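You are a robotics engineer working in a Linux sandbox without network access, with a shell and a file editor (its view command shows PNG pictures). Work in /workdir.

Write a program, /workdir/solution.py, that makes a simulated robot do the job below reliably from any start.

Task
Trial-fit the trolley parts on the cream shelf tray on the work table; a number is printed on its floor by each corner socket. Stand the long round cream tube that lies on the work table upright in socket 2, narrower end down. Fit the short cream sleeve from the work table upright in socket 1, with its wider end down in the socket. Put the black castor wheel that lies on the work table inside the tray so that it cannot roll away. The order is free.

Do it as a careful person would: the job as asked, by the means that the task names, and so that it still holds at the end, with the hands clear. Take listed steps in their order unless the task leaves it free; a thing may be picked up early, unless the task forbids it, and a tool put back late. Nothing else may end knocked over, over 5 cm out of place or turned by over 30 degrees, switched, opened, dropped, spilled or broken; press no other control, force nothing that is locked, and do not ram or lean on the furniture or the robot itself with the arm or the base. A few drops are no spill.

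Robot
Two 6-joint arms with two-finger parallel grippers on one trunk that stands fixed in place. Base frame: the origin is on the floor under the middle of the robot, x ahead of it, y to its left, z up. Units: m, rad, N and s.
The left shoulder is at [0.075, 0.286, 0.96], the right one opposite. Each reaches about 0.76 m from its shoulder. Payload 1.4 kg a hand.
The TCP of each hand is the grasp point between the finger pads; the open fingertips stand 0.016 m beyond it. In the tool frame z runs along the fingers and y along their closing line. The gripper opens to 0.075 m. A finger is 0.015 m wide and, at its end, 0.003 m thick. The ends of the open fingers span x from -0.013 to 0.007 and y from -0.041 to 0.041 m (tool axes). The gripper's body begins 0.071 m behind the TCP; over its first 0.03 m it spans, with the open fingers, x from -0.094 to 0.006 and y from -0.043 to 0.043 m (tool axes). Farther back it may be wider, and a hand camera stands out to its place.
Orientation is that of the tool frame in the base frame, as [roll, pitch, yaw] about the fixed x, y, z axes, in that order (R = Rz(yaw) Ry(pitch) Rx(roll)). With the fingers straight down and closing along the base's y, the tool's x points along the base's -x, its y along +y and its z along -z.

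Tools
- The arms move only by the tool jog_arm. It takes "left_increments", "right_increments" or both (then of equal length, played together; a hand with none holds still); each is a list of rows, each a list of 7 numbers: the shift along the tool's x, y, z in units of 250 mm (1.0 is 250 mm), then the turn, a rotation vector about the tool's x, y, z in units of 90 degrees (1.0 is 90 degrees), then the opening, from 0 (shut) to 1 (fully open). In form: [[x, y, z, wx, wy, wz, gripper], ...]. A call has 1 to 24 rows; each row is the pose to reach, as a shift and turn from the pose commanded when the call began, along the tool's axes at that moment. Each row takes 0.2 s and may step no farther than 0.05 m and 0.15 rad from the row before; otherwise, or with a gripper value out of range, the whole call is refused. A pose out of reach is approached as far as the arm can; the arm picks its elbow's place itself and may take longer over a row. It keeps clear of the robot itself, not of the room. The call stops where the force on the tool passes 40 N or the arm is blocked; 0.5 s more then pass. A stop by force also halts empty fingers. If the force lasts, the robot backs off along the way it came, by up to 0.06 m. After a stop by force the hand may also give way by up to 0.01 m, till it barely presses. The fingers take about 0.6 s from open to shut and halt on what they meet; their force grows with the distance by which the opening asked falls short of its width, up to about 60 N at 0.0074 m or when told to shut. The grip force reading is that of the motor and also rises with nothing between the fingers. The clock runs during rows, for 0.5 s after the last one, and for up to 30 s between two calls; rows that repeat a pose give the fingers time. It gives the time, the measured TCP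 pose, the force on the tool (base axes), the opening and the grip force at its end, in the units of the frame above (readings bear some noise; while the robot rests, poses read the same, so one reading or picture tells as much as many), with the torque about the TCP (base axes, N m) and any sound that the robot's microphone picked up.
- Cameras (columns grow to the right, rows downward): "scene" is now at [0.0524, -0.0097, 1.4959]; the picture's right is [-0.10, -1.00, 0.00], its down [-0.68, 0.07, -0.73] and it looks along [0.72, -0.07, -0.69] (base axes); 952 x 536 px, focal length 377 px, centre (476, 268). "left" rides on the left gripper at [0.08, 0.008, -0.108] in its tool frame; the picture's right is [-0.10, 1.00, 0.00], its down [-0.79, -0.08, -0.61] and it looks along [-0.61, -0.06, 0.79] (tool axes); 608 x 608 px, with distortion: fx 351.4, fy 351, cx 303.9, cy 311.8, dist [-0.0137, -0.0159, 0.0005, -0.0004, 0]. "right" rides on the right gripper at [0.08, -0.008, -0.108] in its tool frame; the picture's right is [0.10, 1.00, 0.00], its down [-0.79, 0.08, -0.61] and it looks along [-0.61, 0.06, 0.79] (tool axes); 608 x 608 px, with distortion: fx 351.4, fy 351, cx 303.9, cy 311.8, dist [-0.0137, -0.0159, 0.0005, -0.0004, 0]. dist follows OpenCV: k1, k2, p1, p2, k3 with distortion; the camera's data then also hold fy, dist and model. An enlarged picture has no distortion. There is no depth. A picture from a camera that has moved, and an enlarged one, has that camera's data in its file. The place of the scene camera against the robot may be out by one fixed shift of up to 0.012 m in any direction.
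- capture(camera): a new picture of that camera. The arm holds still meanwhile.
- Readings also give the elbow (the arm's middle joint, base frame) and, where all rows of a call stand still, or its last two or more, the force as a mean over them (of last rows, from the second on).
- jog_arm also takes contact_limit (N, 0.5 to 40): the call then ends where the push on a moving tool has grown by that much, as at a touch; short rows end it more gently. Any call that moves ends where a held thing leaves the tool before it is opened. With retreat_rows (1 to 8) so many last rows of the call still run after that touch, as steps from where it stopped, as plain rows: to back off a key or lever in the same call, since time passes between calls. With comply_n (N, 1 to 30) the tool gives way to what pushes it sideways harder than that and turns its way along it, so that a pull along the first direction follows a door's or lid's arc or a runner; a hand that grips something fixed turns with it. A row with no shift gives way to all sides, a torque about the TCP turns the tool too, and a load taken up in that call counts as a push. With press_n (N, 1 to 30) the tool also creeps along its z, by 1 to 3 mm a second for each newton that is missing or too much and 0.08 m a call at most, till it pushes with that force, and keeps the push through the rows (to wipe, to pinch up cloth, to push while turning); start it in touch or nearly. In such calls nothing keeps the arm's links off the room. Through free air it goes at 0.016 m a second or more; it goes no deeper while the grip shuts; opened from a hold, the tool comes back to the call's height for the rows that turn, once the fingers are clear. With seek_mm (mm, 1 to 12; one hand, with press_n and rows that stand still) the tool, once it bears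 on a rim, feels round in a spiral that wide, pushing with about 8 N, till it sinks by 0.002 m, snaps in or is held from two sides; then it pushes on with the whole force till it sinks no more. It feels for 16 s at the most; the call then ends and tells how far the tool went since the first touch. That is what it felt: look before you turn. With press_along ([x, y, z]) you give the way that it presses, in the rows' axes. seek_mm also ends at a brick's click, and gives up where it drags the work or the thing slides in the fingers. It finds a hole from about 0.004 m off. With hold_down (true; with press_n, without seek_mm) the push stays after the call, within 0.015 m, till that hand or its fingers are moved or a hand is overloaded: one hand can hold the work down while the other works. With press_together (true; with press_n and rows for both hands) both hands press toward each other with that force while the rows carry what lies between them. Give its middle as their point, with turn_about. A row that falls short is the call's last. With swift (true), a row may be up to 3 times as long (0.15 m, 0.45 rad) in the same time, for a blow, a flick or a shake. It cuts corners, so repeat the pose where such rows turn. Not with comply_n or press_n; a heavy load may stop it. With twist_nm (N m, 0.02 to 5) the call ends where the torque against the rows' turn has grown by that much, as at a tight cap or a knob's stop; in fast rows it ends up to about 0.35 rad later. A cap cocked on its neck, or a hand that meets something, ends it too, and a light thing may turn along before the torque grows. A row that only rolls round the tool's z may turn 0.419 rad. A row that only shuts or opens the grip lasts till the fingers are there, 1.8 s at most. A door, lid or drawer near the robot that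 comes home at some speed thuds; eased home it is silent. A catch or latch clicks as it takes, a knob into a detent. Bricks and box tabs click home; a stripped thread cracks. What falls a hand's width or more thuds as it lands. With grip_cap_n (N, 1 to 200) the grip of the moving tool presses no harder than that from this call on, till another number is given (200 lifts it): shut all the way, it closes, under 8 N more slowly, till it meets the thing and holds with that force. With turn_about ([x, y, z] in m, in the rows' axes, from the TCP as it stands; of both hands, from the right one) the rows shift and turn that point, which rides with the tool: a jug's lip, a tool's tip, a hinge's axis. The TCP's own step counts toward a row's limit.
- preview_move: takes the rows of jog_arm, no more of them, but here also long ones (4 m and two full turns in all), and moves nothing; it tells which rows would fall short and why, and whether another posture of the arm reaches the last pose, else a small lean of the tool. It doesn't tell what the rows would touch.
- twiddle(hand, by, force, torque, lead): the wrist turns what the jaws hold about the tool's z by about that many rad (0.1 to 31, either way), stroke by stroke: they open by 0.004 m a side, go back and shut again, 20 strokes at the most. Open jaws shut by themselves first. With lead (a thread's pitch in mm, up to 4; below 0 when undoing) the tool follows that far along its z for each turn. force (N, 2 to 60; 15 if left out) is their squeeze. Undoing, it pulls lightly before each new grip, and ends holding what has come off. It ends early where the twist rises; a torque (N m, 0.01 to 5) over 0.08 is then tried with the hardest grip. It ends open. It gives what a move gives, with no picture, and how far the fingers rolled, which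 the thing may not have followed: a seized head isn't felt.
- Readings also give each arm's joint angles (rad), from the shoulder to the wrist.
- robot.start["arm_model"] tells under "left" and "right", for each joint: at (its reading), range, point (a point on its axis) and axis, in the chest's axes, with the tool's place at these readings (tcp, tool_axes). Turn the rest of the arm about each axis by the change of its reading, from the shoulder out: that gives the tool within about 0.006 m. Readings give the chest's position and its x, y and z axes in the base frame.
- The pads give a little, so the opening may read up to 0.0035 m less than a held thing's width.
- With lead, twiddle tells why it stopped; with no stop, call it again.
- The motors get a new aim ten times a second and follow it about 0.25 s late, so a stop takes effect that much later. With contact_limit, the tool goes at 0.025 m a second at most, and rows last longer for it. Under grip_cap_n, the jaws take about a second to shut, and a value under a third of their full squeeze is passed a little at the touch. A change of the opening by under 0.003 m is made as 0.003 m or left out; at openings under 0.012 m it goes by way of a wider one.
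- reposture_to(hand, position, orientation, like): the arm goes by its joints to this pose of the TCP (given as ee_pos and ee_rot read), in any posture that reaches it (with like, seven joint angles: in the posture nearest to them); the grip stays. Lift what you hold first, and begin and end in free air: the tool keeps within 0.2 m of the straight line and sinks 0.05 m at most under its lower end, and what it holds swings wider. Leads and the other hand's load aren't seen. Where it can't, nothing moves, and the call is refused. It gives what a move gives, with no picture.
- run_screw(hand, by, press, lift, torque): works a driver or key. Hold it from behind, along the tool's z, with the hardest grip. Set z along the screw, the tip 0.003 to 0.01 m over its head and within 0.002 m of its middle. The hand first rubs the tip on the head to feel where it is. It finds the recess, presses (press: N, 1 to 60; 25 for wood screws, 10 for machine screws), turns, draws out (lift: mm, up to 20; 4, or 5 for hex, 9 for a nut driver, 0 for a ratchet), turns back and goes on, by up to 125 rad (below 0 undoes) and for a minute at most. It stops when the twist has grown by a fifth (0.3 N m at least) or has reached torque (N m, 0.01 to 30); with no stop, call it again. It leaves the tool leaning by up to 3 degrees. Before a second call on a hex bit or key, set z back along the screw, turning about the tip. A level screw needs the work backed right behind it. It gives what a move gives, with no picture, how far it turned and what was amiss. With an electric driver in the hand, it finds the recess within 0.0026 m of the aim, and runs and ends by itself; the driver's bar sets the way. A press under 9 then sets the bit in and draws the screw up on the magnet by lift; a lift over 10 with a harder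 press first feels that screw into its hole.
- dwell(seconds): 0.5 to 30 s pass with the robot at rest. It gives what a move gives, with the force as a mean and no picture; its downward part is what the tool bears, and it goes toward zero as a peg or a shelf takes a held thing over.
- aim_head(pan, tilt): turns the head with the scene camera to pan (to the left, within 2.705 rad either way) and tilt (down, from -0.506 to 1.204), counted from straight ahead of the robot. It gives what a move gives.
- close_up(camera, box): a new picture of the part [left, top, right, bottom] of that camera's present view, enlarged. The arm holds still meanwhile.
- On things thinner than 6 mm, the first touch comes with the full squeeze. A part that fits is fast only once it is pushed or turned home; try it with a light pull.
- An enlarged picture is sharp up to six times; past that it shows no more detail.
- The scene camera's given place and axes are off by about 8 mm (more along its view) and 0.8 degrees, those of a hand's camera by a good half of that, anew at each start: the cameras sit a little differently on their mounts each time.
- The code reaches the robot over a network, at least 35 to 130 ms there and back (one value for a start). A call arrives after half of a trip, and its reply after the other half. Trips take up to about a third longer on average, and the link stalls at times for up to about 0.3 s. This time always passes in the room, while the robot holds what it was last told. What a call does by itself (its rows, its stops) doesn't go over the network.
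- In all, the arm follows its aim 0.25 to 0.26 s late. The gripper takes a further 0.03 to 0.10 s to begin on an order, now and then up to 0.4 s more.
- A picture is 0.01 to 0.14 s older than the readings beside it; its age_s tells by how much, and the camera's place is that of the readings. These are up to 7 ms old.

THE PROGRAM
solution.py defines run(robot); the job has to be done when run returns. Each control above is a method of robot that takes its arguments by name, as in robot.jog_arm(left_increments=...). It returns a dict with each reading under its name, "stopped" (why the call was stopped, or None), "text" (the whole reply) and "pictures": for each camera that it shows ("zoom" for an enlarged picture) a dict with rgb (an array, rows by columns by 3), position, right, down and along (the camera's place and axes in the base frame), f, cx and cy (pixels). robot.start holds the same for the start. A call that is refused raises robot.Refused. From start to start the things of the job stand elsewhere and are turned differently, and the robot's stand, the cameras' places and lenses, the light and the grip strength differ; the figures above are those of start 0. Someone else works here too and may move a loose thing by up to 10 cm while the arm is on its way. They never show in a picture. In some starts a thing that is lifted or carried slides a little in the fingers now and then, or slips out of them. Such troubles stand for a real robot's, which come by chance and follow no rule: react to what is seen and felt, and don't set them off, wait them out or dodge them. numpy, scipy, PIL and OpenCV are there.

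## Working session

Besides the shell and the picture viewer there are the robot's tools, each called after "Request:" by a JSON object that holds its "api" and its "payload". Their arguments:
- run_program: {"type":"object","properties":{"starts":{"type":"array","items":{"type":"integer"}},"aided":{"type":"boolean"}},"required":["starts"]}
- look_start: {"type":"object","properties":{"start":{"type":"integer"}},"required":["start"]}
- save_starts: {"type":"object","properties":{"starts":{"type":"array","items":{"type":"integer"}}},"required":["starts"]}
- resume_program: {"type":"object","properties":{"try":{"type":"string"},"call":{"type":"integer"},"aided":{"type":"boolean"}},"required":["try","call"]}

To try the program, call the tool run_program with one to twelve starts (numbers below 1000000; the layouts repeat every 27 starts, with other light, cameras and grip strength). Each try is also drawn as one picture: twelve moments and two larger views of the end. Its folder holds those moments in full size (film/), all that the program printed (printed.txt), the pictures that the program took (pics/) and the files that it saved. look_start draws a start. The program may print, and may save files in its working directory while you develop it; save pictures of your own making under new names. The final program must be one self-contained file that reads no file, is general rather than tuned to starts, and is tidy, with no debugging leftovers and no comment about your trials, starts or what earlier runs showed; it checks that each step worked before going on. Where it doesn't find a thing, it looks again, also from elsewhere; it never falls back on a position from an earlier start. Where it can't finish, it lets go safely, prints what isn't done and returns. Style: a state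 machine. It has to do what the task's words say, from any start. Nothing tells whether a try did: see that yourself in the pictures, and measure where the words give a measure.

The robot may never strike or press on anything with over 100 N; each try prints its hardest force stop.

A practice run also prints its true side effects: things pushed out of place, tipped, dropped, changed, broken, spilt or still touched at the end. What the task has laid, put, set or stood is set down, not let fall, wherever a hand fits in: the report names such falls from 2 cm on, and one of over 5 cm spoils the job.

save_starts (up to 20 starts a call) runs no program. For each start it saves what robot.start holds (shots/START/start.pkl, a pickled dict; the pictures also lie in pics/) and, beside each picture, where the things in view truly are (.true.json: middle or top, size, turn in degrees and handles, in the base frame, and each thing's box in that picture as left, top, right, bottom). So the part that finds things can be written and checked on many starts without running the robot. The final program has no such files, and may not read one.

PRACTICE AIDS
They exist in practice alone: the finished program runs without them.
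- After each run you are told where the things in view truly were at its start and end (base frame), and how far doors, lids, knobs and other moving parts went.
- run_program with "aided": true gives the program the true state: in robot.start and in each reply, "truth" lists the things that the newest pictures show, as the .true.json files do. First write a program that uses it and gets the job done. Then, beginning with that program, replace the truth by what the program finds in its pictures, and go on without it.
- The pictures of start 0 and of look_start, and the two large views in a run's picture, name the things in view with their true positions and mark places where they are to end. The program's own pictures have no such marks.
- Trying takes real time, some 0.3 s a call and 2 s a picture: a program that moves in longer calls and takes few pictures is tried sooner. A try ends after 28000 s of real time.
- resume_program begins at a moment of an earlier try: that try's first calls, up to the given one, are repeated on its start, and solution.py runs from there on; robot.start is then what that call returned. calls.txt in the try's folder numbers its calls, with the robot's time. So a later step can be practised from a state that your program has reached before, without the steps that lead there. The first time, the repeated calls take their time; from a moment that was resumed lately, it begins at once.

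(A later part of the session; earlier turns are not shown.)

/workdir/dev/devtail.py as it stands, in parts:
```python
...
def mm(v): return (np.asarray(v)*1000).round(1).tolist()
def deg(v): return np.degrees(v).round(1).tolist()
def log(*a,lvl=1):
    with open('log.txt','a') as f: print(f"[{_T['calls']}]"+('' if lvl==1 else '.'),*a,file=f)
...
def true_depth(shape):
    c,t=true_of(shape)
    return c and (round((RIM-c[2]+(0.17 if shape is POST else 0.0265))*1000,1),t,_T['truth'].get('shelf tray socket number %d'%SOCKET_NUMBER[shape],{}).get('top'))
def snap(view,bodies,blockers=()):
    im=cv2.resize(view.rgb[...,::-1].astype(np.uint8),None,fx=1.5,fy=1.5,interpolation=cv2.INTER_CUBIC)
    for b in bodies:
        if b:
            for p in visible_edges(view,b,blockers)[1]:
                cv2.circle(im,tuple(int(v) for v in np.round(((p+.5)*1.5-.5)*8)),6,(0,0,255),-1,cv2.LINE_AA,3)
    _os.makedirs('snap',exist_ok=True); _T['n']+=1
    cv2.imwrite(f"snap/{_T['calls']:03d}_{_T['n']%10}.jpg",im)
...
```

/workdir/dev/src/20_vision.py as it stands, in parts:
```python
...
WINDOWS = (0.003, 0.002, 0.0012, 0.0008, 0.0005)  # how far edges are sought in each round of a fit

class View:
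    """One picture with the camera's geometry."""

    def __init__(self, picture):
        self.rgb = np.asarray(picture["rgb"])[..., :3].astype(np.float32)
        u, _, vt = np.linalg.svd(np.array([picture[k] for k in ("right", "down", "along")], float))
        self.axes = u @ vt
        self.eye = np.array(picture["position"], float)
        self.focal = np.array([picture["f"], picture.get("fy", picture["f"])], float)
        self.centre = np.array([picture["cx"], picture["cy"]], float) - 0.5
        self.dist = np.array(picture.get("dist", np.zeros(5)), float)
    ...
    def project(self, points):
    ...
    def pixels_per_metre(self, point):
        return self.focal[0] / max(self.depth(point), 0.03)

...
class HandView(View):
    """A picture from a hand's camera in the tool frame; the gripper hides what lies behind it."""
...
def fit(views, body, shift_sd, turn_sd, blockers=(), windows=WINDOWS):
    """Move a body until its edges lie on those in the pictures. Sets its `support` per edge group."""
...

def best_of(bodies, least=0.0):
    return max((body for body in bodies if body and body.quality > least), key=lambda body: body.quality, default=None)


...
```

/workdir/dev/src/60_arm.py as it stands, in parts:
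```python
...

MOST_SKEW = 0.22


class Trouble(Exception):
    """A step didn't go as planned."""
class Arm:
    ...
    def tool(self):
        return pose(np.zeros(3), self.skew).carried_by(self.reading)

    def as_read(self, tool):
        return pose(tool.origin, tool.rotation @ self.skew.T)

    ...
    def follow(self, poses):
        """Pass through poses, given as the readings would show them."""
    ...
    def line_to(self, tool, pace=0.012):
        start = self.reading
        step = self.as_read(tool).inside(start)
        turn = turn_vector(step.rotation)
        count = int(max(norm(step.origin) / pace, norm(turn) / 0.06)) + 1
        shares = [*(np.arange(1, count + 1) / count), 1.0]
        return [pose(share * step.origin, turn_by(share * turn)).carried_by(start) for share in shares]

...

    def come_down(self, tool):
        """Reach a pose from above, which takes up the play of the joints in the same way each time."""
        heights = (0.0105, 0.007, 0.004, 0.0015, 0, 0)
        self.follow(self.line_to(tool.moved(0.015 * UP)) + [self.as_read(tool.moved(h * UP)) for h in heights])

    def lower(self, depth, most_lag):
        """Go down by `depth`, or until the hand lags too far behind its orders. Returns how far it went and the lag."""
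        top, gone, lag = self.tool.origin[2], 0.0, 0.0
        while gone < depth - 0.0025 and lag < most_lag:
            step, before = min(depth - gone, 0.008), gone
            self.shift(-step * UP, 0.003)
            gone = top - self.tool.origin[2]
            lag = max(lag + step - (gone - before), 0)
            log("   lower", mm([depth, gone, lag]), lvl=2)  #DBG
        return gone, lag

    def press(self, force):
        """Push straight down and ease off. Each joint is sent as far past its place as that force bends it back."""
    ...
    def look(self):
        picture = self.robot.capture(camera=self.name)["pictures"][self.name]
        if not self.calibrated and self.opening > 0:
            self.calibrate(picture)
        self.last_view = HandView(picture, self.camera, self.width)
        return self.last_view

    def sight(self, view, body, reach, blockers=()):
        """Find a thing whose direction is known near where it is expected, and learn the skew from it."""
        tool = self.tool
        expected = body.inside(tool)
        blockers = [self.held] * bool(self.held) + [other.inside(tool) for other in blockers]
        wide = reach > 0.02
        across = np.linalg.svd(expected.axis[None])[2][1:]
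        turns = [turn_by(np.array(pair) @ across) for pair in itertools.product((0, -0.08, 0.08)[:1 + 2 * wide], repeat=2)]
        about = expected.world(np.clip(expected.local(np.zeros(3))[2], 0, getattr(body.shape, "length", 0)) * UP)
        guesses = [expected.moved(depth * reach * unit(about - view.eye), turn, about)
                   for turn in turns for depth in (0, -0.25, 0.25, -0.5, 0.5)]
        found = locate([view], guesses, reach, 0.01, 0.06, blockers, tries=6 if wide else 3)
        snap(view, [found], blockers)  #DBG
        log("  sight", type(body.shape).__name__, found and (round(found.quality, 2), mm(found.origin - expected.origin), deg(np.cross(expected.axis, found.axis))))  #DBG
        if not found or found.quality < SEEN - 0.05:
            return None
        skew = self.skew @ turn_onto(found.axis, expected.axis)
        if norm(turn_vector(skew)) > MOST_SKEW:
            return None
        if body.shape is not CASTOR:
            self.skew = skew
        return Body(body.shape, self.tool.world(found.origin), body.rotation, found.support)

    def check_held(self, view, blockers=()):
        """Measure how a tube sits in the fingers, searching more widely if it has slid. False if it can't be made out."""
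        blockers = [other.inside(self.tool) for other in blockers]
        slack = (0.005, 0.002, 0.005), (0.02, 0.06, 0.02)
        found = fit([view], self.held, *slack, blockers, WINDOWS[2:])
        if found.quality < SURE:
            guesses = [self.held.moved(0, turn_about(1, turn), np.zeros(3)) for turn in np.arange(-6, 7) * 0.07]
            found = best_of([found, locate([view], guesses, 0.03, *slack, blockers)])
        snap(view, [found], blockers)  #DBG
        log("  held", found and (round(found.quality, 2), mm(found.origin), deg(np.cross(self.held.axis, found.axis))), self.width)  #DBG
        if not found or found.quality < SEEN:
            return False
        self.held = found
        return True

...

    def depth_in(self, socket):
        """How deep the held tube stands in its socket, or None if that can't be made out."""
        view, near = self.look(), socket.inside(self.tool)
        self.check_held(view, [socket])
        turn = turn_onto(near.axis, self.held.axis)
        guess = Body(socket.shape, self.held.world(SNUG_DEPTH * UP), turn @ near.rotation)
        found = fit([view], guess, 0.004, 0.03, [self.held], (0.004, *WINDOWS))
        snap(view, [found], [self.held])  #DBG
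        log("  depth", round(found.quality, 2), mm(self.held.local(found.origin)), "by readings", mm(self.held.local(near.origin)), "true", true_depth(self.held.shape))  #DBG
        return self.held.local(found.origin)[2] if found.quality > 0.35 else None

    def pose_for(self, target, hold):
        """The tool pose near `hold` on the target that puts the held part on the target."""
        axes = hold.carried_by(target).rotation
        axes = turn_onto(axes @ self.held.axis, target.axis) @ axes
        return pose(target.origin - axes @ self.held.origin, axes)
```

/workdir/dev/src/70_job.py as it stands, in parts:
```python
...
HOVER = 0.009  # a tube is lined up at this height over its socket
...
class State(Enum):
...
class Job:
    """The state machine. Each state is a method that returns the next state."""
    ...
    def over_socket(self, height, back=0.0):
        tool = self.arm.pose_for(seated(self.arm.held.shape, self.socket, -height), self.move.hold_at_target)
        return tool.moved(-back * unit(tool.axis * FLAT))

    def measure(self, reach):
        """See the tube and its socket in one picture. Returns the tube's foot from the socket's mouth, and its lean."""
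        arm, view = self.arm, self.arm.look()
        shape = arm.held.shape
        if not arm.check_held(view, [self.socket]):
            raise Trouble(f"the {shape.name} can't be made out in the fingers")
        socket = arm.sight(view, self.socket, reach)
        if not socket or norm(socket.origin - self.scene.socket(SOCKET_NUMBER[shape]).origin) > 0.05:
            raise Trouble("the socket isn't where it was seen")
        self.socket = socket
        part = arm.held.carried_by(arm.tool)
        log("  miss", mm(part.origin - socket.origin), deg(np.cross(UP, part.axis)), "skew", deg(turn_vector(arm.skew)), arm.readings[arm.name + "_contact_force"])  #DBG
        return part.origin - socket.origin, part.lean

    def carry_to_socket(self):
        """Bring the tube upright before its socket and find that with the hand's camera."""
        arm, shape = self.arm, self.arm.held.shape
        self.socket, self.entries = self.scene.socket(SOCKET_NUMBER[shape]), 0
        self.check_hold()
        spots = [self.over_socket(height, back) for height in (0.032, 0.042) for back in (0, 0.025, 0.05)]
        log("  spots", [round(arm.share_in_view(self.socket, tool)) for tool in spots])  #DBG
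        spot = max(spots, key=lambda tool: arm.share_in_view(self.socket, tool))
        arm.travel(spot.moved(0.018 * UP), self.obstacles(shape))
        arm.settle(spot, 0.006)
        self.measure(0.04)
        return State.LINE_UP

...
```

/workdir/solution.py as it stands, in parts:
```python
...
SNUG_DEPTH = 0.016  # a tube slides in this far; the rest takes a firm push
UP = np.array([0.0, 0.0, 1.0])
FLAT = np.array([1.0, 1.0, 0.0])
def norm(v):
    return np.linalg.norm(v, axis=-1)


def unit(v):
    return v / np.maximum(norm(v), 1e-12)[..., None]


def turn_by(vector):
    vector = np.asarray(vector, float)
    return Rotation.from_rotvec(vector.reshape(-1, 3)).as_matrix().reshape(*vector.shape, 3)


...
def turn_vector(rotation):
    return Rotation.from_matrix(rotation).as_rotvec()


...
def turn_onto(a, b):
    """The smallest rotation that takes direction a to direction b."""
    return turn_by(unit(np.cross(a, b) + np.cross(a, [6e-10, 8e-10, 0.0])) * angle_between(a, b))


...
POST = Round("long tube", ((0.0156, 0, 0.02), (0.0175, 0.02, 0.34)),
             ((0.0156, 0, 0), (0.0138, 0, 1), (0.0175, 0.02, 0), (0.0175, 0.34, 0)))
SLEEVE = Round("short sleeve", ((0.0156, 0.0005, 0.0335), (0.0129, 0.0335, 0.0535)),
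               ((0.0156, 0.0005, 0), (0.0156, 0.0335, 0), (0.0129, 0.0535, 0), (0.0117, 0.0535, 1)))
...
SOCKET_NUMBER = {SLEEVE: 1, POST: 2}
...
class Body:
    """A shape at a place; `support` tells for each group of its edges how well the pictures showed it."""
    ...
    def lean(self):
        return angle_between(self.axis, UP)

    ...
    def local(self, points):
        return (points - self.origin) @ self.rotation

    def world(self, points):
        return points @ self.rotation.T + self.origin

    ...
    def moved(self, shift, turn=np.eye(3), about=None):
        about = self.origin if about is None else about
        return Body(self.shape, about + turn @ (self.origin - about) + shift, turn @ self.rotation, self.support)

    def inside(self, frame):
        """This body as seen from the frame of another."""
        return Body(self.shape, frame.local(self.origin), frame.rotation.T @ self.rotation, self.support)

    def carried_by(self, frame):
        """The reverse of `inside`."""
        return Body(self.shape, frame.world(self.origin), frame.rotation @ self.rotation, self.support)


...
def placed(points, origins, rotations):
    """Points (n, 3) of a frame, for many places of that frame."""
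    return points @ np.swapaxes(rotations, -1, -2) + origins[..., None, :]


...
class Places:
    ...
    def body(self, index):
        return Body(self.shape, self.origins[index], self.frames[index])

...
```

View /tmp/m.png

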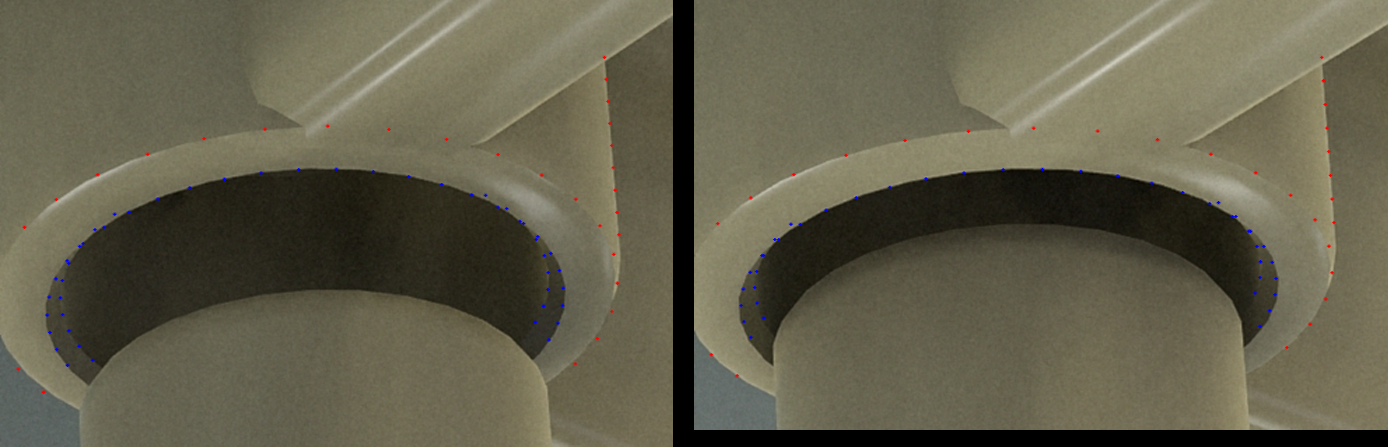

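```bash
cd /workdir/dev && cat > ed.py <<'E'
def sub(f,a,b):
    f='/workdir/dev/src/'+f; s=open(f).read(); assert s.count(a)==1,(f,s.count(a),a); open(f,'w').write(s.replace(a,b))
def block(f,a,b,new):
    f='/workdir/dev/src/'+f; s=open(f).read(); i=s.index(a); j=s.index(b,i+1) if b else len(s); open(f,'w').write(s[:i]+new+s[j:])
E
python - <<'E'
from ed import *
sub('20_vision.py','''

class View:''','''FINE_WINDOWS = (0.001, 0.0006, 0.0004, 0.0003, 0.0002)


class View:''')
sub('20_vision.py','''def best_of(''','''def sharpened(views, body, blockers):
    """A found body fitted more finely to an enlarged picture."""
    return replace(fit(views, body, 0.003, 0.03, blockers, FINE_WINDOWS), support=body.support)


def best_of(''')
block('60_arm.py','    def come_down(','    def lower(','''    def come_down(self, tool, beyond=0.0):
        """Reach a pose, or go `beyond` it, in one descent, which takes up the joints' friction alike each time."""
        heights = [*np.linspace(RUN_UP, -beyond, round((RUN_UP + beyond) / 0.005) + 1)[1:], -beyond]
        self.follow(self.line_to(tool.moved(RUN_UP * UP)) + [self.as_read(tool.moved(h * UP)) for h in heights])

''')
sub('60_arm.py','MOST_SKEW = 0.22\n','MOST_SKEW = 0.22\nRUN_UP = 0.04\n')
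sub('60_arm.py','''    def sight(self, view, body, reach, blockers=()):''','''    def look_closely(self, view, place):
        """An enlarged picture around a place in the base frame."""
        point = self.tool.local(place)
        half = 0.03 * view.pixels_per_metre(point)
        middle = np.clip(view.project(point), half, view.size - half - 1)
        reply = self.robot.close_up(camera=self.name, box=[int(v) for v in (*(middle - half), *(middle + half))])
        return HandView(reply["pictures"]["zoom"], self.camera, self.width)

    def sight(self, view, body, reach, blockers=(), close=None):''')
sub('60_arm.py','''            return None
        skew = self.skew''','''            return None
        if close:
            found = sharpened([close], found, blockers)
            snap(close, [found], blockers)  #DBG
        skew = self.skew''')
sub('60_arm.py','def check_held(self, view, blockers=()):','def check_held(self, view, blockers=(), close=None):')
sub('60_arm.py','''        self.held = found
''','''        self.held = sharpened([close, view], found, blockers) if close else found
''')
block('60_arm.py','    def depth_in(','    def pose_for(','''    def depth_in(self, socket):
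        """How deep the held tube stands in its socket, or None if that can't be made out."""
        view, near = self.look(), socket.inside(self.tool)
        close = self.look_closely(view, socket.origin)
        self.check_held(view, [socket], close)
        turn = turn_onto(near.axis, self.held.axis)
        guess = Body(socket.shape, self.held.world(SNUG_DEPTH * UP), turn @ near.rotation)
        found = fit([view, close], guess, 0.004, 0.03, [self.held], (0.004, *WINDOWS))
        found = sharpened([close], found, [self.held])
        snap(close, [found], [self.held])  #DBG
        log("  depth", round(found.quality, 2), mm(self.held.local(found.origin)), "radial", mm((self.held.origin - found.origin) @ np.cross([0, 1, 0], self.held.axis)), "by readings", mm(self.held.local(near.origin)), "true", true_depth(self.held.shape))  #DBG
        return self.held.local(found.origin)[2] if found.quality > 0.35 else None

''')
block('70_job.py','    def measure(','    def carry_to_socket(','''    def measure(self, reach):
        """See the tube and its socket in one picture. Returns the tube's foot from the socket's mouth, and its lean."""
        arm, view = self.arm, self.arm.look()
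        shape = arm.held.shape
        close = arm.look_closely(view, self.socket.origin + HOVER / 2 * UP) if reach < 0.02 else None
        if not arm.check_held(view, [self.socket], close):
            raise Trouble(f"the {shape.name} can't be made out in the fingers")
        socket = arm.sight(view, self.socket, reach, close=close)
        if not socket or norm(socket.origin - self.scene.socket(SOCKET_NUMBER[shape]).origin) > 0.05:
            raise Trouble("the socket isn't where it was seen")
        self.socket = socket
        part = arm.held.carried_by(arm.tool)
        out = unit((socket.origin - arm.linkage.base) * FLAT)  #DBG
        log("  miss rtz", mm(np.array([out, np.cross(UP, out), UP]) @ (part.origin - socket.origin)), deg(np.cross(UP, part.axis)), "skew", deg(turn_vector(arm.skew)), arm.readings[arm.name + "_contact_force"])  #DBG
        return part.origin - socket.origin, part.lean

''')
E
cat > x8.py <<'E'

ORDER_X=(SLEEVE,POST)
_choose=Job.choose
def _done(self,shape): return shape not in ORDER_X or _isdone(self,shape)
_isdone=Job.is_done; Job.is_done=_done
def line_up(self):
    arm=self.arm
    for i in range(3):
        arm.come_down(self.over_socket(HOVER)); miss,lean=self.measure(0.012)
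    out=unit((self.socket.origin-arm.linkage.base)*FLAT); tan=np.cross(UP,out)
    for r,t in ((0,0),(-1,0),(1,0),(-2,0),(-3,0),(-4.5,0),(-1,1),(-1,-1.5),(-1,0)):
        arm.come_down(self.over_socket(HOVER),HOVER+SNUG_DEPTH+0.002) if False else None
        aim=self.over_socket(HOVER).moved((r*out+t*tan)/1000)
        arm.come_down(aim,HOVER+SNUG_DEPTH+0.002)
        d=arm.held.carried_by(arm.tool).origin-self.socket.origin
        log('TRY',r,t,'end rtz',mm([d@out,d@tan,d[2]]),true_depth(arm.held.shape))
        if (r,t)==(-1,0) and self.entries: break
        if (r,t)==(-1,0): self.entries=1
        arm.follow([arm.as_read(arm.tool.moved(h*UP)) for h in np.arange(1,8)*0.008])
        arm.come_down(self.over_socket(HOVER)); self.measure(0.012)
        arm.come_down(self.over_socket(HOVER)); self.measure(0.012)
    return State.PUSH_HOME if d[2]<-0.011 else State.ENTER
Job.line_up=line_up
def push_home(self):
    arm=self.arm
    arm.depth_in(self.socket)
    for force in (8,11,14,17,20):
        before=arm.tool
        try: arm.press(force)
        except Trouble as t: log('blocked')
        log("  pushed", force, mm(arm.tool.origin - before.origin))
        depth=arm.depth_in(self.socket)
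    self.placed.add(arm.held.shape)
    return State.RELEASE
Job.push_home=push_home
E
cat src/*.py devtail.py x8.py > ../solution.py
```

```text
(no output)
```

Request:
{"api": "run_program", "payload": {"starts": [2,22], "aided": true}}

```text
start 2: the program ran to its end; ended at 1257 s after 753 calls; force stops 0; side effects: none; picture: runs/019_start2/film.png
truly, at the start (base frame, m): trolley post middle [0.452, -0.371, 0.777], turned -124.0 degrees; shelf tray socket number 2 top [0.82, -0.206, 0.785], turned -6.0 degrees; castor middle [0.296, -0.385, 0.768], turned 140.0 degrees; shelf tray top [0.68, 0.059, 0.771], turned -6.0 degrees; short sleeve middle [0.427, 0.275, 0.787], turned -103.0 degrees; shelf tray socket number 1 top [0.492, -0.174, 0.785], turned -6.0 degrees; castor wheel middle [0.273, -0.402, 0.799], turned to 57.9 degrees (shut 0.0, open 360.0); castor swivel middle [0.274, -0.4, 0.784], turned to -8.3 degrees (shut 0.0, open 360.0); castor wheel middle [0.263, -0.409, 0.778], turned to 58.6 degrees (shut 0.0, open 360.0)
truly, at the end (base frame, m): trolley post middle [0.691, -0.415, 0.778], turned 17.0 degrees; shelf tray socket number 2 top [0.756, -0.231, 0.785], turned -15.0 degrees; castor middle [0.296, -0.385, 0.768], turned 140.0 degrees; shelf tray top [0.663, 0.053, 0.771], turned -15.0 degrees; short sleeve middle [0.438, -0.145, 0.811], turned 178.0 degrees; shelf tray socket number 1 top [0.438, -0.145, 0.785], turned -15.0 degrees; castor wheel middle [0.273, -0.402, 0.799], turned to 57.9 degrees (shut 0.0, open 360.0); castor wheel middle [0.263, -0.409, 0.778], turned to 58.6 degrees (shut 0.0, open 360.0); castor swivel middle [0.274, -0.4, 0.784], turned to -8.3 degrees (shut 0.0, open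 360.0)
truly, parts that move: castor wheel turns from 0 (shut) to 360 (open) degrees: 57.9 at the start, 57.9 to 58.6 on the way, 58.6 at the end; castor swivel turns from 0 (shut) to 360 (open) degrees: -8.3 at the start, -8.3 to -8.3 on the way, -8.3 at the end; castor wheel turns from 0 (shut) to 360 (open) degrees: 57.9 at the start, 57.9 to 57.9 on the way, 57.9 at the end
line_up: the socket isn't where it was seen
pick: the long tube isn't where it was seen
line_up: the socket isn't where it was seen
line_up: the socket isn't where it was seen
line_up: the socket isn't where it was seen
line_up: the socket isn't where it was seen
line_up: the socket isn't where it was seen
line_up: the socket isn't where it was seen
pick: the long tube left the fingers
carry_to_socket: the long tube left the fingers
Not done: long tube.

start 22: the program ran to its end; ended at 528 s after 330 calls; force stops 0; side effects: none; picture: runs/019_start22/film.png
truly, at the start (base frame, m): trolley post middle [0.602, -0.321, 0.777], turned -124.0 degrees; shelf tray socket number 2 top [0.432, -0.139, 0.785], turned -89.0 degrees; castor middle [0.446, -0.335, 0.768], turned 140.0 degrees; shelf tray top [0.678, 0.032, 0.771], turned -89.0 degrees; short sleeve middle [0.587, 0.291, 0.787], turned 45.0 degrees; shelf tray socket number 1 top [0.424, 0.191, 0.785], turned -89.0 degrees; castor wheel middle [0.423, -0.352, 0.799], turned to 57.9 degrees (shut 0.0, open 360.0); castor wheel middle [0.413, -0.359, 0.778], turned to 58.6 degrees (shut 0.0, open 360.0); castor swivel middle [0.424, -0.35, 0.784], turned to -8.3 degrees (shut 0.0, open 360.0)
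truly, at the end (base frame, m): trolley post middle [0.35, -0.031, 0.955], turned 63.0 degrees; shelf tray socket number 2 top [0.35, -0.031, 0.785], turned -96.0 degrees; castor middle [0.446, -0.335, 0.768], turned 140.0 degrees; shelf tray top [0.615, 0.108, 0.771], turned -96.0 degrees; short sleeve middle [0.383, 0.297, 0.811], turned 44.0 degrees; shelf tray socket number 1 top [0.383, 0.297, 0.785], turned -96.0 degrees
truly, parts that move: castor wheel turns from 0 (shut) to 360 (open) degrees: 57.9 at the start, 57.9 to 58.6 on the way, 58.6 at the end; castor swivel turns from 0 (shut) to 360 (open) degrees: -8.3 at the start, -8.3 to -8.3 on the way, -8.3 at the end
All three parts are in place.
```

```bash
cd /workdir && for s in 2 22; do grep 'TRY\|miss rtz\|depth\|pushed\|TROUBLE\|blocked$\|move' runs/019_start$s/log.txt | sed 's/skew.*//' | cut -c1-150; done
```

```text
[15] move short sleeve left [0.05 0.01 0.79 0.   1.  ] [487.3, -179.3, 785.0] True
[31]   miss rtz [0.3, -2.9, 39.3] [1.7, -1.3, 0.0] 
[34]   miss rtz [-1.4, -6.4, 0.3] [1.4, 0.6, -0.0] 
[37]   miss rtz [0.8, 0.2, 11.3] [-0.1, -0.2, 0.0] 
[40]   miss rtz [1.2, 0.6, 10.7] [-0.3, -0.3, 0.0] 
[41] TRY 0 0 end rtz [-0.1, -0.0, -10.4] (9.5, 2, [0.492, -0.174, 0.785])
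[45]   miss rtz [3.4, 0.5, 21.0] [-0.7, -0.6, 0.0] 
[48]   miss rtz [2.5, 0.4, 15.9] [-0.5, -0.3, 0.0] 
[49] TRY -1 0 end rtz [0.2, 0.6, -14.2] (13.5, 2, [0.492, -0.174, 0.785])
[53]   miss rtz [2.2, 0.8, 17.1] [-0.3, -0.1, 0.0] 
[56]   miss rtz [3.1, 0.9, 19.6] [-0.7, -0.7, 0.0] 
[57] TRY 1 0 end rtz [10.9, 0.3, -0.1] (-0.5, 3, [0.491, -0.173, 0.785])
[61]   miss rtz [-2.4, -0.2, 10.9] [0.8, 1.0, -0.0] 
[64]   miss rtz [1.2, 0.3, 12.4] [-0.4, -0.5, 0.0] 
[65] TRY -2 0 end rtz [0.0, 1.3, -10.9] (9.5, 2, [0.491, -0.173, 0.785])
[69]   miss rtz [1.0, -0.2, 18.8] [-0.3, -0.3, 0.0] 
[72]   miss rtz [3.6, -0.2, 21.2] [-0.9, -0.8, 0.0] 
[73] TRY -3 0 end rtz [-0.9, -0.4, -14.0] (13.5, 2, [0.491, -0.173, 0.785])
[77]   miss rtz [3.8, -0.2, 22.4] [-0.2, -0.1, 0.0] 
[80]   miss rtz [0.9, -0.5, 10.0] [-0.3, -0.1, 0.0] 
[81] TRY -4.5 0 end rtz [-1.3, -0.5, -6.8] (5.5, 3, [0.489, -0.172, 0.785])
[85]   miss rtz [-0.0, -0.4, 17.8] [-0.3, -0.4, 0.0] 
[88]   miss rtz [3.9, -0.1, 23.1] [-0.7, -0.9, 0.0] 
[89] TRY -1 1 end rtz [8.5, -1.9, -0.8] (-0.5, 3, [0.49, -0.172, 0.785])
[93]   miss rtz [-0.4, -1.4, 13.7] [0.1, 0.6, -0.0] 
[96]   miss rtz [-0.8, -0.2, 8.7] [0.3, 0.3, -0.0] 
[97] TRY -1 -1.5 end rtz [6.7, -0.5, -0.8] (-0.5, 3, [0.49, -0.172, 0.785])
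[101]   miss rtz [0.7, 0.3, 22.4] [-0.4, -0.4, 0.0] 
[104]   miss rtz [3.4, 0.4, 17.9] [-0.7, -0.6, 0.0] 
[105] TRY -1 0 end rtz [-0.5, -0.3, -15.6] (15.5, 2, [0.49, -0.172, 0.785])
[107]   depth 0.86 [1.2, -0.5, 15.6] radial -1.3 by readings [0.8, 0.1, 15.6] true (15.5, 2, [0.49, -0.172, 0.785])
[108]   pushed 8 [1.2, -1.3, -1.8]
[110]   depth 0.88 [1.0, -0.3, 17.0] radial -1.0 by readings [-0.4, 0.5, 17.3] true (16.5, 1, [0.491, -0.173, 0.785])
[111]   pushed 11 [0.7, -0.6, -1.7]
[113]   depth 0.83 [0.5, -0.2, 18.8] radial -0.6 by readings [-1.0, 0.6, 19.0] true (18.5, 0, [0.491, -0.173, 0.785])
[114]   pushed 14 [0.0, -0.1, -1.8]
[116]   depth 0.85 [0.7, -0.3, 20.5] radial -0.7 by readings [-0.9, 0.5, 20.7] true (20.5, 0, [0.491, -0.173, 0.785])
[117]   pushed 17 [0.5, -0.4, -0.4]
[119]   depth 0.88 [0.6, -0.2, 20.5] radial -0.7 by readings [-1.4, 0.6, 21.0] true (20.5, 0, [0.491, -0.173, 0.785])
[120]   pushed 20 [1.8, -1.1, -0.5]
[122]   depth 0.88 [0.4, -0.2, 20.6] radial -0.5 by readings [-3.8, 0.8, 21.3] true (20.5, 0, [0.493, -0.175, 0.785])
[168] move long tube right [0.06 0.   1.22 0.   1.  ] [764.0, -213.4, 785.0] True
[183]   miss rtz [-60.9, -15.0, 32.3] [-1.1, 1.7, 0.0] 
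[186]   miss rtz [1.5, 0.8, 8.7] [-0.2, -0.1, 0.0] 
[189]   miss rtz [-0.2, 0.6, 11.1] [0.0, -0.3, 0.0] 
[192]   miss rtz [1.7, 0.7, 9.0] [-0.0, -0.1, 0.0] 
[193] TRY 0 0 end rtz [0.6, 0.2, -15.7] (15.0, 0, [0.769, -0.206, 0.785])
[197] TROUBLE the socket isn't where it was seen
[226] move long tube right [0.06 0.   1.22 0.   1.  ] [758.1, -214.3, 785.0] True
[230] TROUBLE the long tube isn't where it was seen
[248] move long tube right [0.06 0.   1.22 0.   1.  ] [758.3, -214.1, 785.0] True
[268]   miss rtz [-57.0, -10.6, 39.9] [0.3, -2.2, 0.0] 
[271]   miss rtz [2.2, -6.4, 8.4] [-0.3, -0.3, 0.0] 
[274]   miss rtz [-1.8, -0.2, 8.2] [0.1, 0.4, -0.0] 
[277]   miss rtz [-0.5, -0.0, 8.0] [0.1, 0.2, -0.0] 
[278] TRY 0 0 end rtz [1.7, 0.4, -15.6] (15.0, 1, [0.764, -0.206, 0.785])
[282] TROUBLE the socket isn't where it was seen
[312] move long tube right [0.06 0.   1.22 0.   1.  ] [754.0, -214.9, 785.0] True
[331]   miss rtz [-55.3, -16.4, 42.0] [-0.6, -2.8, 0.0] 
[334]   miss rtz [1.1, 2.8, 6.3] [0.2, 0.2, -0.0] 
[337]   miss rtz [-1.0, 2.3, 9.0] [0.2, 0.2, -0.0] 
[340]   miss rtz [-0.7, 2.1, 10.4] [0.3, -0.5, 0.0] 
[341] TRY 0 0 end rtz [2.5, -0.5, -15.2] (15.0, 1, [0.76, -0.207, 0.785])
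[345] TROUBLE the socket isn't where it was seen
[374] move long tube right [0.06 0.   1.22 0.   1.  ] [750.6, -215.3, 785.0] True
[395]   miss rtz [-59.7, -16.2, 37.3] [-1.0, -0.3, 0.0] 
[398]   miss rtz [2.5, -1.3, 8.9] [-0.4, 0.2, 0.0] 
[401]   miss rtz [0.8, 0.8, 10.3] [0.1, -0.1, 0.0] 
[404]   miss rtz [-1.0, 1.3, 6.0] [0.0, 0.3, -0.0] 
[405] TRY 0 0 end rtz [1.3, -0.6, -15.2] (15.0, 0, [0.756, -0.208, 0.785])
[409] TROUBLE the socket isn't where it was seen
[472] move long tube right [0.06 0.   1.22 0.   1.  ] [760.6, -231.0, 785.0] True
[489]   miss rtz [-56.9, -14.1, 39.6] [-0.3, -2.5, 0.0] 
[492]   miss rtz [2.0, -3.5, 7.5] [0.2, -0.3, 0.0] 
[495]   miss rtz [-0.3, 0.4, 6.9] [0.1, 0.5, -0.0] 
[498]   miss rtz [-0.6, 1.3, 9.0] [0.1, -0.1, 0.0] 
[499] TRY 0 0 end rtz [1.8, -0.2, -15.1] (15.0, 0, [0.766, -0.223, 0.785])
[503] TROUBLE the socket isn't where it was seen
[539] move long tube right [0.06 0.   1.22 0.   1.  ] [755.7, -231.5, 785.0] True
[556]   miss rtz [-57.1, -16.0, 37.8] [-0.7, -2.0, 0.0] 
[559]   miss rtz [0.6, 0.2, 9.7] [0.3, -0.4, 0.0] 
[562]   miss rtz [0.5, 1.1, 6.8] [-0.0, 0.5, 0.0] 
[565]   miss rtz [-1.2, 1.1, 9.2] [0.1, -0.0, 0.0] 
[566] TRY 0 0 end rtz [0.6, -0.2, -15.1] (15.0, 0, [0.761, -0.224, 0.785])
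[570] TROUBLE the socket isn't where it was seen
[635] move long tube right [0.06 0.   1.22 0.   1.  ] [755.2, -238.4, 785.0] True
[650]   miss rtz [-54.9, -17.7, 42.3] [-0.6, -2.9, 0.0] 
[653]   miss rtz [1.8, -0.6, 7.4] [0.4, -0.2, 0.0] 
[656]   miss rtz [-0.4, 0.6, 8.0] [0.2, 0.1, -0.0] 
[659]   miss rtz [0.5, 0.7, 9.7] [0.0, -0.1, 0.0] 
[660] TRY 0 0 end rtz [1.5, 0.6, -15.3] (15.0, 0, [0.761, -0.231, 0.785])
[664] TROUBLE the socket isn't where it was seen
[694] move long tube right [0.06 0.   1.22 0.   1.  ] [751.5, -238.6, 785.0] True
[709] TROUBLE the long tube left the fingers
[725] move long tube right [0.06 0.   1.22 0.   1.  ] [751.5, -238.6, 785.0] True
[737] TROUBLE the long tube left the fingers
[19] move short sleeve left [0.05 0.01 0.79 0.   1.  ] [432.0, 197.2, 785.0] True
[37]   miss rtz [4.3, 10.2, 45.2] [-0.4, 0.7, 0.0] 
[40]   miss rtz [1.2, -0.5, 8.8] [1.3, -0.1, 0.0] 
[43]   miss rtz [-0.6, -0.7, 10.1] [0.2, -0.1, 0.0] 
[46]   miss rtz [0.1, -0.3, 7.1] [-0.4, -0.1, 0.0] 
[47] TRY 0 0 end rtz [0.6, 0.1, -16.4] (15.5, 2, [0.425, 0.191, 0.785])
[51]   miss rtz [4.3, 0.5, 20.2] [0.1, -1.0, 0.0] 
[54]   miss rtz [0.9, 0.6, 8.6] [-0.1, -0.0, 0.0] 
[55] TRY -1 0 end rtz [-0.2, -0.3, -16.7] (15.5, 2, [0.423, 0.191, 0.785])
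[59]   miss rtz [4.0, -0.2, 18.4] [0.3, -1.2, 0.0] 
[62]   miss rtz [1.5, 0.1, 11.1] [-0.7, 0.3, 0.0] 
[63] TRY 1 0 end rtz [0.9, -0.0, -16.9] (16.5, 2, [0.423, 0.192, 0.785])
[67]   miss rtz [5.5, 0.9, 20.4] [-0.0, -1.1, 0.0] 
[70]   miss rtz [-0.2, 0.7, 10.0] [-0.3, 0.3, 0.0] 
[71] TRY -2 0 end rtz [0.1, 0.6, -17.1] (16.5, 2, [0.422, 0.192, 0.785])
[75]   miss rtz [4.4, -0.1, 19.2] [0.8, -0.8, 0.0] 
[78]   miss rtz [0.4, -0.6, 9.1] [0.7, 0.2, -0.0] 
[79] TRY -3 0 end rtz [-1.2, -0.9, -16.0] (15.5, 3, [0.42, 0.193, 0.785])
[83]   miss rtz [6.2, 0.1, 18.3] [-0.8, -1.5, 0.0] 
[86]   miss rtz [1.0, 0.3, 8.9] [-0.7, 0.4, 0.0] 
[87] TRY -4.5 0 end rtz [-1.3, 0.4, -15.6] (14.5, 3, [0.418, 0.193, 0.785])
[91]   miss rtz [9.8, -1.3, 17.0] [-1.3, -1.4, 0.0] 
[94]   miss rtz [0.4, 0.0, 10.7] [0.2, 0.4, -0.0] 
[95] TRY -1 1 end rtz [-0.6, 0.7, -16.3] (15.5, 2, [0.415, 0.195, 0.785])
[99]   miss rtz [4.7, -0.4, 19.4] [0.8, -1.0, 0.0] 
[102]   miss rtz [0.6, -0.2, 9.5] [-0.1, 0.2, 0.0] 
[103] TRY -1 -1.5 end rtz [0.5, -0.6, -16.3] (15.5, 2, [0.414, 0.195, 0.785])
[107]   miss rtz [3.4, 0.3, 16.7] [0.1, -1.1, 0.0] 
[110]   miss rtz [0.7, -0.2, 10.8] [0.4, 0.2, -0.0] 
[111] TRY -1 0 end rtz [-0.2, 0.7, -16.6] (15.5, 3, [0.412, 0.195, 0.785])
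[113]   depth 0.87 [-0.2, -0.2, 15.9] radial 0.2 by readings [-1.5, -0.1, 16.8] true (15.5, 3, [0.412, 0.195, 0.785])
[114]   pushed 8 [0.1, -0.3, -1.8]
[116]   depth 0.74 [1.5, -0.2, 17.8] radial -1.5 by readings [-0.9, -0.6, 18.5] true (17.5, 0, [0.412, 0.195, 0.785])
[117]   pushed 11 [0.6, -0.3, -2.3]
[119]   depth 0.77 [1.5, -0.2, 19.6] radial -1.5 by readings [-1.4, -0.4, 20.7] true (19.5, 0, [0.413, 0.195, 0.785])
[120]   pushed 14 [3.2, 0.3, -0.9]
[122]   depth 0.76 [1.4, -0.2, 20.3] radial -1.4 by readings [-4.5, 0.2, 21.3] true (20.5, 0, [0.416, 0.195, 0.785])
[123]   pushed 17 [3.3, -0.9, -0.3]
[125]   depth 0.76 [1.3, -0.2, 20.4] radial -1.4 by readings [-7.4, 2.0, 21.4] true (20.5, 0, [0.42, 0.195, 0.785])
[126]   pushed 20 [-7.2, 2.6, -10.0]
[128]   depth 0.72 [3.3, -1.2, 20.3] radial -3.5 by readings [1.2, -3.5, 31.4] true (20.5, 0, [0.42, 0.195, 0.785])
[151] move long tube right [0.15 0.   2.09 0.2  0.  ] [495.0, -140.0, 777.5] False
[197] move long tube right [0.06 0.   1.15 0.   1.  ] [358.3, -26.3, 785.0] True
[216]   miss rtz [-41.1, -19.5, 32.0] [-0.7, 1.9, 0.0] 
[219]   miss rtz [1.8, -2.5, 6.9] [-0.9, -0.6, 0.0] 
[222]   miss rtz [1.6, 0.8, 10.8] [0.2, -0.1, 0.0] 
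[225]   miss rtz [-1.5, 1.3, 6.8] [0.0, 0.0, -0.0] 
[226] TRY 0 0 end rtz [1.2, 0.8, -15.5] (15.0, 1, [0.351, -0.032, 0.785])
[230]   miss rtz [5.4, -0.5, 18.3] [0.7, -0.7, 0.0] 
[233]   miss rtz [0.5, -0.3, 8.4] [-0.1, -0.1, 0.0] 
[234] TRY -1 0 end rtz [1.1, 0.2, -15.9] (15.0, 1, [0.35, -0.032, 0.785])
[238]   miss rtz [5.8, -2.1, 17.6] [0.4, -0.8, 0.0] 
[241]   miss rtz [-0.3, 0.0, 9.4] [-0.1, 0.2, 0.0] 
[242] TRY 1 0 end rtz [1.6, 1.1, -15.4] (15.0, 1, [0.349, -0.033, 0.785])
[246]   miss rtz [6.5, -1.1, 17.2] [0.8, -0.9, 0.0] 
[249]   miss rtz [-2.1, 0.7, 9.6] [-0.4, 0.4, 0.0] 
[250] TRY -2 0 end rtz [2.2, 0.2, -15.8] (15.0, 0, [0.349, -0.033, 0.785])
[254]   miss rtz [4.0, -0.4, 17.3] [0.7, -0.8, 0.0] 
[257]   miss rtz [1.3, -1.5, 8.7] [-0.3, 0.1, 0.0] 
[258] TRY -3 0 end rtz [-0.2, -0.1, -15.5] (15.0, 1, [0.348, -0.034, 0.785])
[262]   miss rtz [8.1, -0.9, 17.6] [0.8, -0.9, 0.0] 
[265]   miss rtz [-1.7, 0.8, 10.6] [-0.1, 0.2, 0.0] 
[266] TRY -4.5 0 end rtz [0.1, -0.7, -15.3] (15.0, 1, [0.347, -0.034, 0.785])
[270]   miss rtz [7.6, -0.7, 16.4] [0.8, -0.7, 0.0] 
[273]   miss rtz [-0.7, 0.4, 8.6] [-0.2, 0.2, 0.0] 
[274] TRY -1 1 end rtz [13.1, 2.1, -0.3] (0.0, 4, [0.345, -0.036, 0.785])
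[278]   miss rtz [4.0, -0.9, 16.9] [0.5, -0.7, 0.0] 
[281]   miss rtz [0.8, -0.6, 9.5] [-0.3, 0.2, 0.0] 
[282] TRY -1 -1.5 end rtz [13.7, -2.7, -0.1] (0.0, 4, [0.345, -0.036, 0.785])
[286]   miss rtz [4.9, -2.7, 17.8] [0.2, -0.8, 0.0] 
[289]   miss rtz [1.0, 1.0, 7.9] [0.2, -0.2, 0.0] 
[290] TRY -1 0 end rtz [0.9, 1.4, -15.7] (15.0, 1, [0.345, -0.036, 0.785])
[292]   depth 0.61 [-0.2, -0.9, 15.0] radial 0.2 by readings [-1.2, -1.0, 15.8] true (15.0, 1, [0.345, -0.036, 0.785])
[293]   pushed 8 [-0.3, 0.2, -0.7]
[295]   depth 0.73 [-0.1, -0.8, 15.5] radial 0.1 by readings [-1.3, -1.4, 16.5] true (16.0, 0, [0.345, -0.035, 0.785])
[296]   pushed 11 [-0.5, 0.3, -1.2]
[298]   depth 0.81 [-0.2, -0.4, 16.8] radial 0.2 by readings [-1.5, -1.9, 17.8] true (17.0, 0, [0.345, -0.035, 0.785])
[299]   pushed 14 [1.5, -0.3, -3.4]
[301]   depth 0.73 [-0.5, -0.3, 20.5] radial 0.5 by readings [-2.3, -0.5, 21.2] true (20.0, 0, [0.346, -0.035, 0.785])
[302]   pushed 17 [1.7, 3.5, -0.2]
[304]   depth 0.82 [-0.4, 0.0, 20.8] radial 0.4 by readings [-7.2, -0.7, 21.6] true (20.0, 0, [0.349, -0.032, 0.785])
[305]   pushed 20 [0.9, 0.7, 0.0]
[307]   depth 0.86 [-1.7, -0.3, 20.5] radial 1.7 by readings [-8.3, -0.3, 21.6] true (20.0, 0, [0.35, -0.031, 0.785])
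```

```bash
cd /workdir/dev && python - <<'E'
s=open('x8.py').read()
a=s.index('def line_up'); b=s.index('Job.line_up=')
s=s[:a]+'''def line_up(self):
    arm=self.arm
    out=unit((self.socket.origin-arm.linkage.base)*FLAT); tan=np.cross(UP,out)
    def aim(lean,r=-2.5,t=0):
        foot=self.socket.origin+HOVER*UP
        return self.over_socket(HOVER).moved((r*out+t*tan)/1000,turn_by(np.radians(lean)*tan),foot)
    arm.come_down(self.over_socket(HOVER+0.008)); self.measure(0.012)
    L=[(4,1.3),(0,1.3),(4,-1.3),(0,-1.3),(4,2),(0,2),(4,-2),(0,-2),(4,0)]
    for k,(lean,t) in enumerate(L):
        for i in range(5):
            arm.come_down(aim(lean,t=t)); miss,_=self.measure(0.012)
            if abs(miss@tan*1000-t)<0.4 and i: break
        arm.come_down(aim(lean,t=t),HOVER+(0.018 if arm.held.shape is SLEEVE or k==len(L)-1 else 0.012))
        d=arm.held.carried_by(arm.tool).origin-self.socket.origin
        log('TRY',lean,t,'was',round(miss@tan*1000,1),'end rtz',mm([d@out,d@tan,d[2]]),true_depth(arm.held.shape))
        if k==len(L)-1: break
        arm.follow([arm.as_read(arm.tool.moved(h*UP)) for h in np.arange(1,8)*0.008])
    return State.PUSH_HOME if d[2]<-0.008 else State.ENTER
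'''+s[b:]
s=s.replace('for force in (8,11,14,17,20):','for force in (8,11,14,17,20,24):').replace('''        depth=arm.depth_in(self.socket)
''','''        depth=arm.depth_in(self.socket)
        if depth and depth>0.0198: break
''')
s+='\nMAX_ROUNDS=5\n'
open('x8.py','w').write(s)
E
cat src/*.py devtail.py x8.py > ../solution.py
```

```text
(no output)
```

Request:
{"api": "run_program", "payload": {"starts": [29,49], "aided": true}}

```text
start 29: the program ran to its end; ended at 475 s after 339 calls; force stops 0; side effects: none; picture: runs/020_start29/film.png
truly, at the start (base frame, m): trolley post middle [0.452, -0.371, 0.777], turned -124.0 degrees; shelf tray socket number 2 top [0.82, -0.206, 0.785], turned -6.0 degrees; castor middle [0.296, -0.385, 0.768], turned 140.0 degrees; shelf tray top [0.68, 0.059, 0.771], turned -6.0 degrees; short sleeve middle [0.427, 0.275, 0.787], turned -103.0 degrees; shelf tray socket number 1 top [0.492, -0.174, 0.785], turned -6.0 degrees; castor wheel middle [0.273, -0.402, 0.799], turned to 57.9 degrees (shut 0.0, open 360.0); castor wheel middle [0.263, -0.409, 0.778], turned to 58.6 degrees (shut 0.0, open 360.0); castor swivel middle [0.274, -0.4, 0.784], turned to -8.3 degrees (shut 0.0, open 360.0)
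truly, at the end (base frame, m): trolley post middle [0.282, -0.108, 0.778], turned 0.0 degrees; shelf tray socket number 2 top [0.776, -0.215, 0.785], turned -9.0 degrees; castor middle [0.296, -0.385, 0.768], turned 140.0 degrees; shelf tray top [0.651, 0.057, 0.771], turned -9.0 degrees; short sleeve middle [0.449, -0.165, 0.812], turned -129.0 degrees; shelf tray socket number 1 top [0.449, -0.165, 0.785], turned -9.0 degrees; castor wheel middle [0.273, -0.402, 0.799], turned to 57.9 degrees (shut 0.0, open 360.0); castor wheel middle [0.263, -0.409, 0.778], turned to 58.6 degrees (shut 0.0, open 360.0); castor swivel middle [0.274, -0.4, 0.784], turned to -8.3 degrees (shut 0.0, open 360.0)
truly, parts that move: castor wheel turns from 0 (shut) to 360 (open) degrees: 57.9 at the start, 57.9 to 58.6 on the way, 58.6 at the end; castor swivel turns from 0 (shut) to 360 (open) degrees: -8.3 at the start, -8.3 to -8.3 on the way, -8.3 at the end
line_up: the socket isn't where it was seen
Not done: long tube.

start 49: the program ran to its end; ended at 611 s after 388 calls; force stops 0; side effects: none; picture: runs/020_start49/film.png
truly, at the start (base frame, m): trolley post middle [0.602, -0.321, 0.777], turned -124.0 degrees; shelf tray socket number 2 top [0.432, -0.139, 0.785], turned -89.0 degrees; castor middle [0.446, -0.335, 0.768], turned 140.0 degrees; shelf tray top [0.678, 0.032, 0.771], turned -89.0 degrees; castor wheel middle [0.423, -0.352, 0.799], turned to 57.9 degrees (shut 0.0, open 360.0); castor wheel middle [0.413, -0.359, 0.778], turned to 58.6 degrees (shut 0.0, open 360.0); castor swivel middle [0.424, -0.35, 0.784], turned to -8.3 degrees (shut 0.0, open 360.0)
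truly, at the end (base frame, m): trolley post middle [0.442, -0.144, 0.955], turned 37.0 degrees; shelf tray socket number 2 top [0.442, -0.144, 0.785], turned -89.0 degrees; castor middle [0.446, -0.335, 0.768], turned 140.0 degrees; shelf tray top [0.689, 0.025, 0.771], turned -89.0 degrees; short sleeve middle [0.437, 0.186, 0.811], turned 16.0 degrees; shelf tray socket number 1 top [0.437, 0.186, 0.785], turned -89.0 degrees
truly, parts that move: castor wheel turns from 0 (shut) to 360 (open) degrees: 57.9 at the start, 57.9 to 58.6 on the way, 57.9 at the end; castor swivel turns from 0 (shut) to 360 (open) degrees: -8.3 at the start, -8.3 to -8.3 on the way, -8.3 at the end
All three parts are in place.
```

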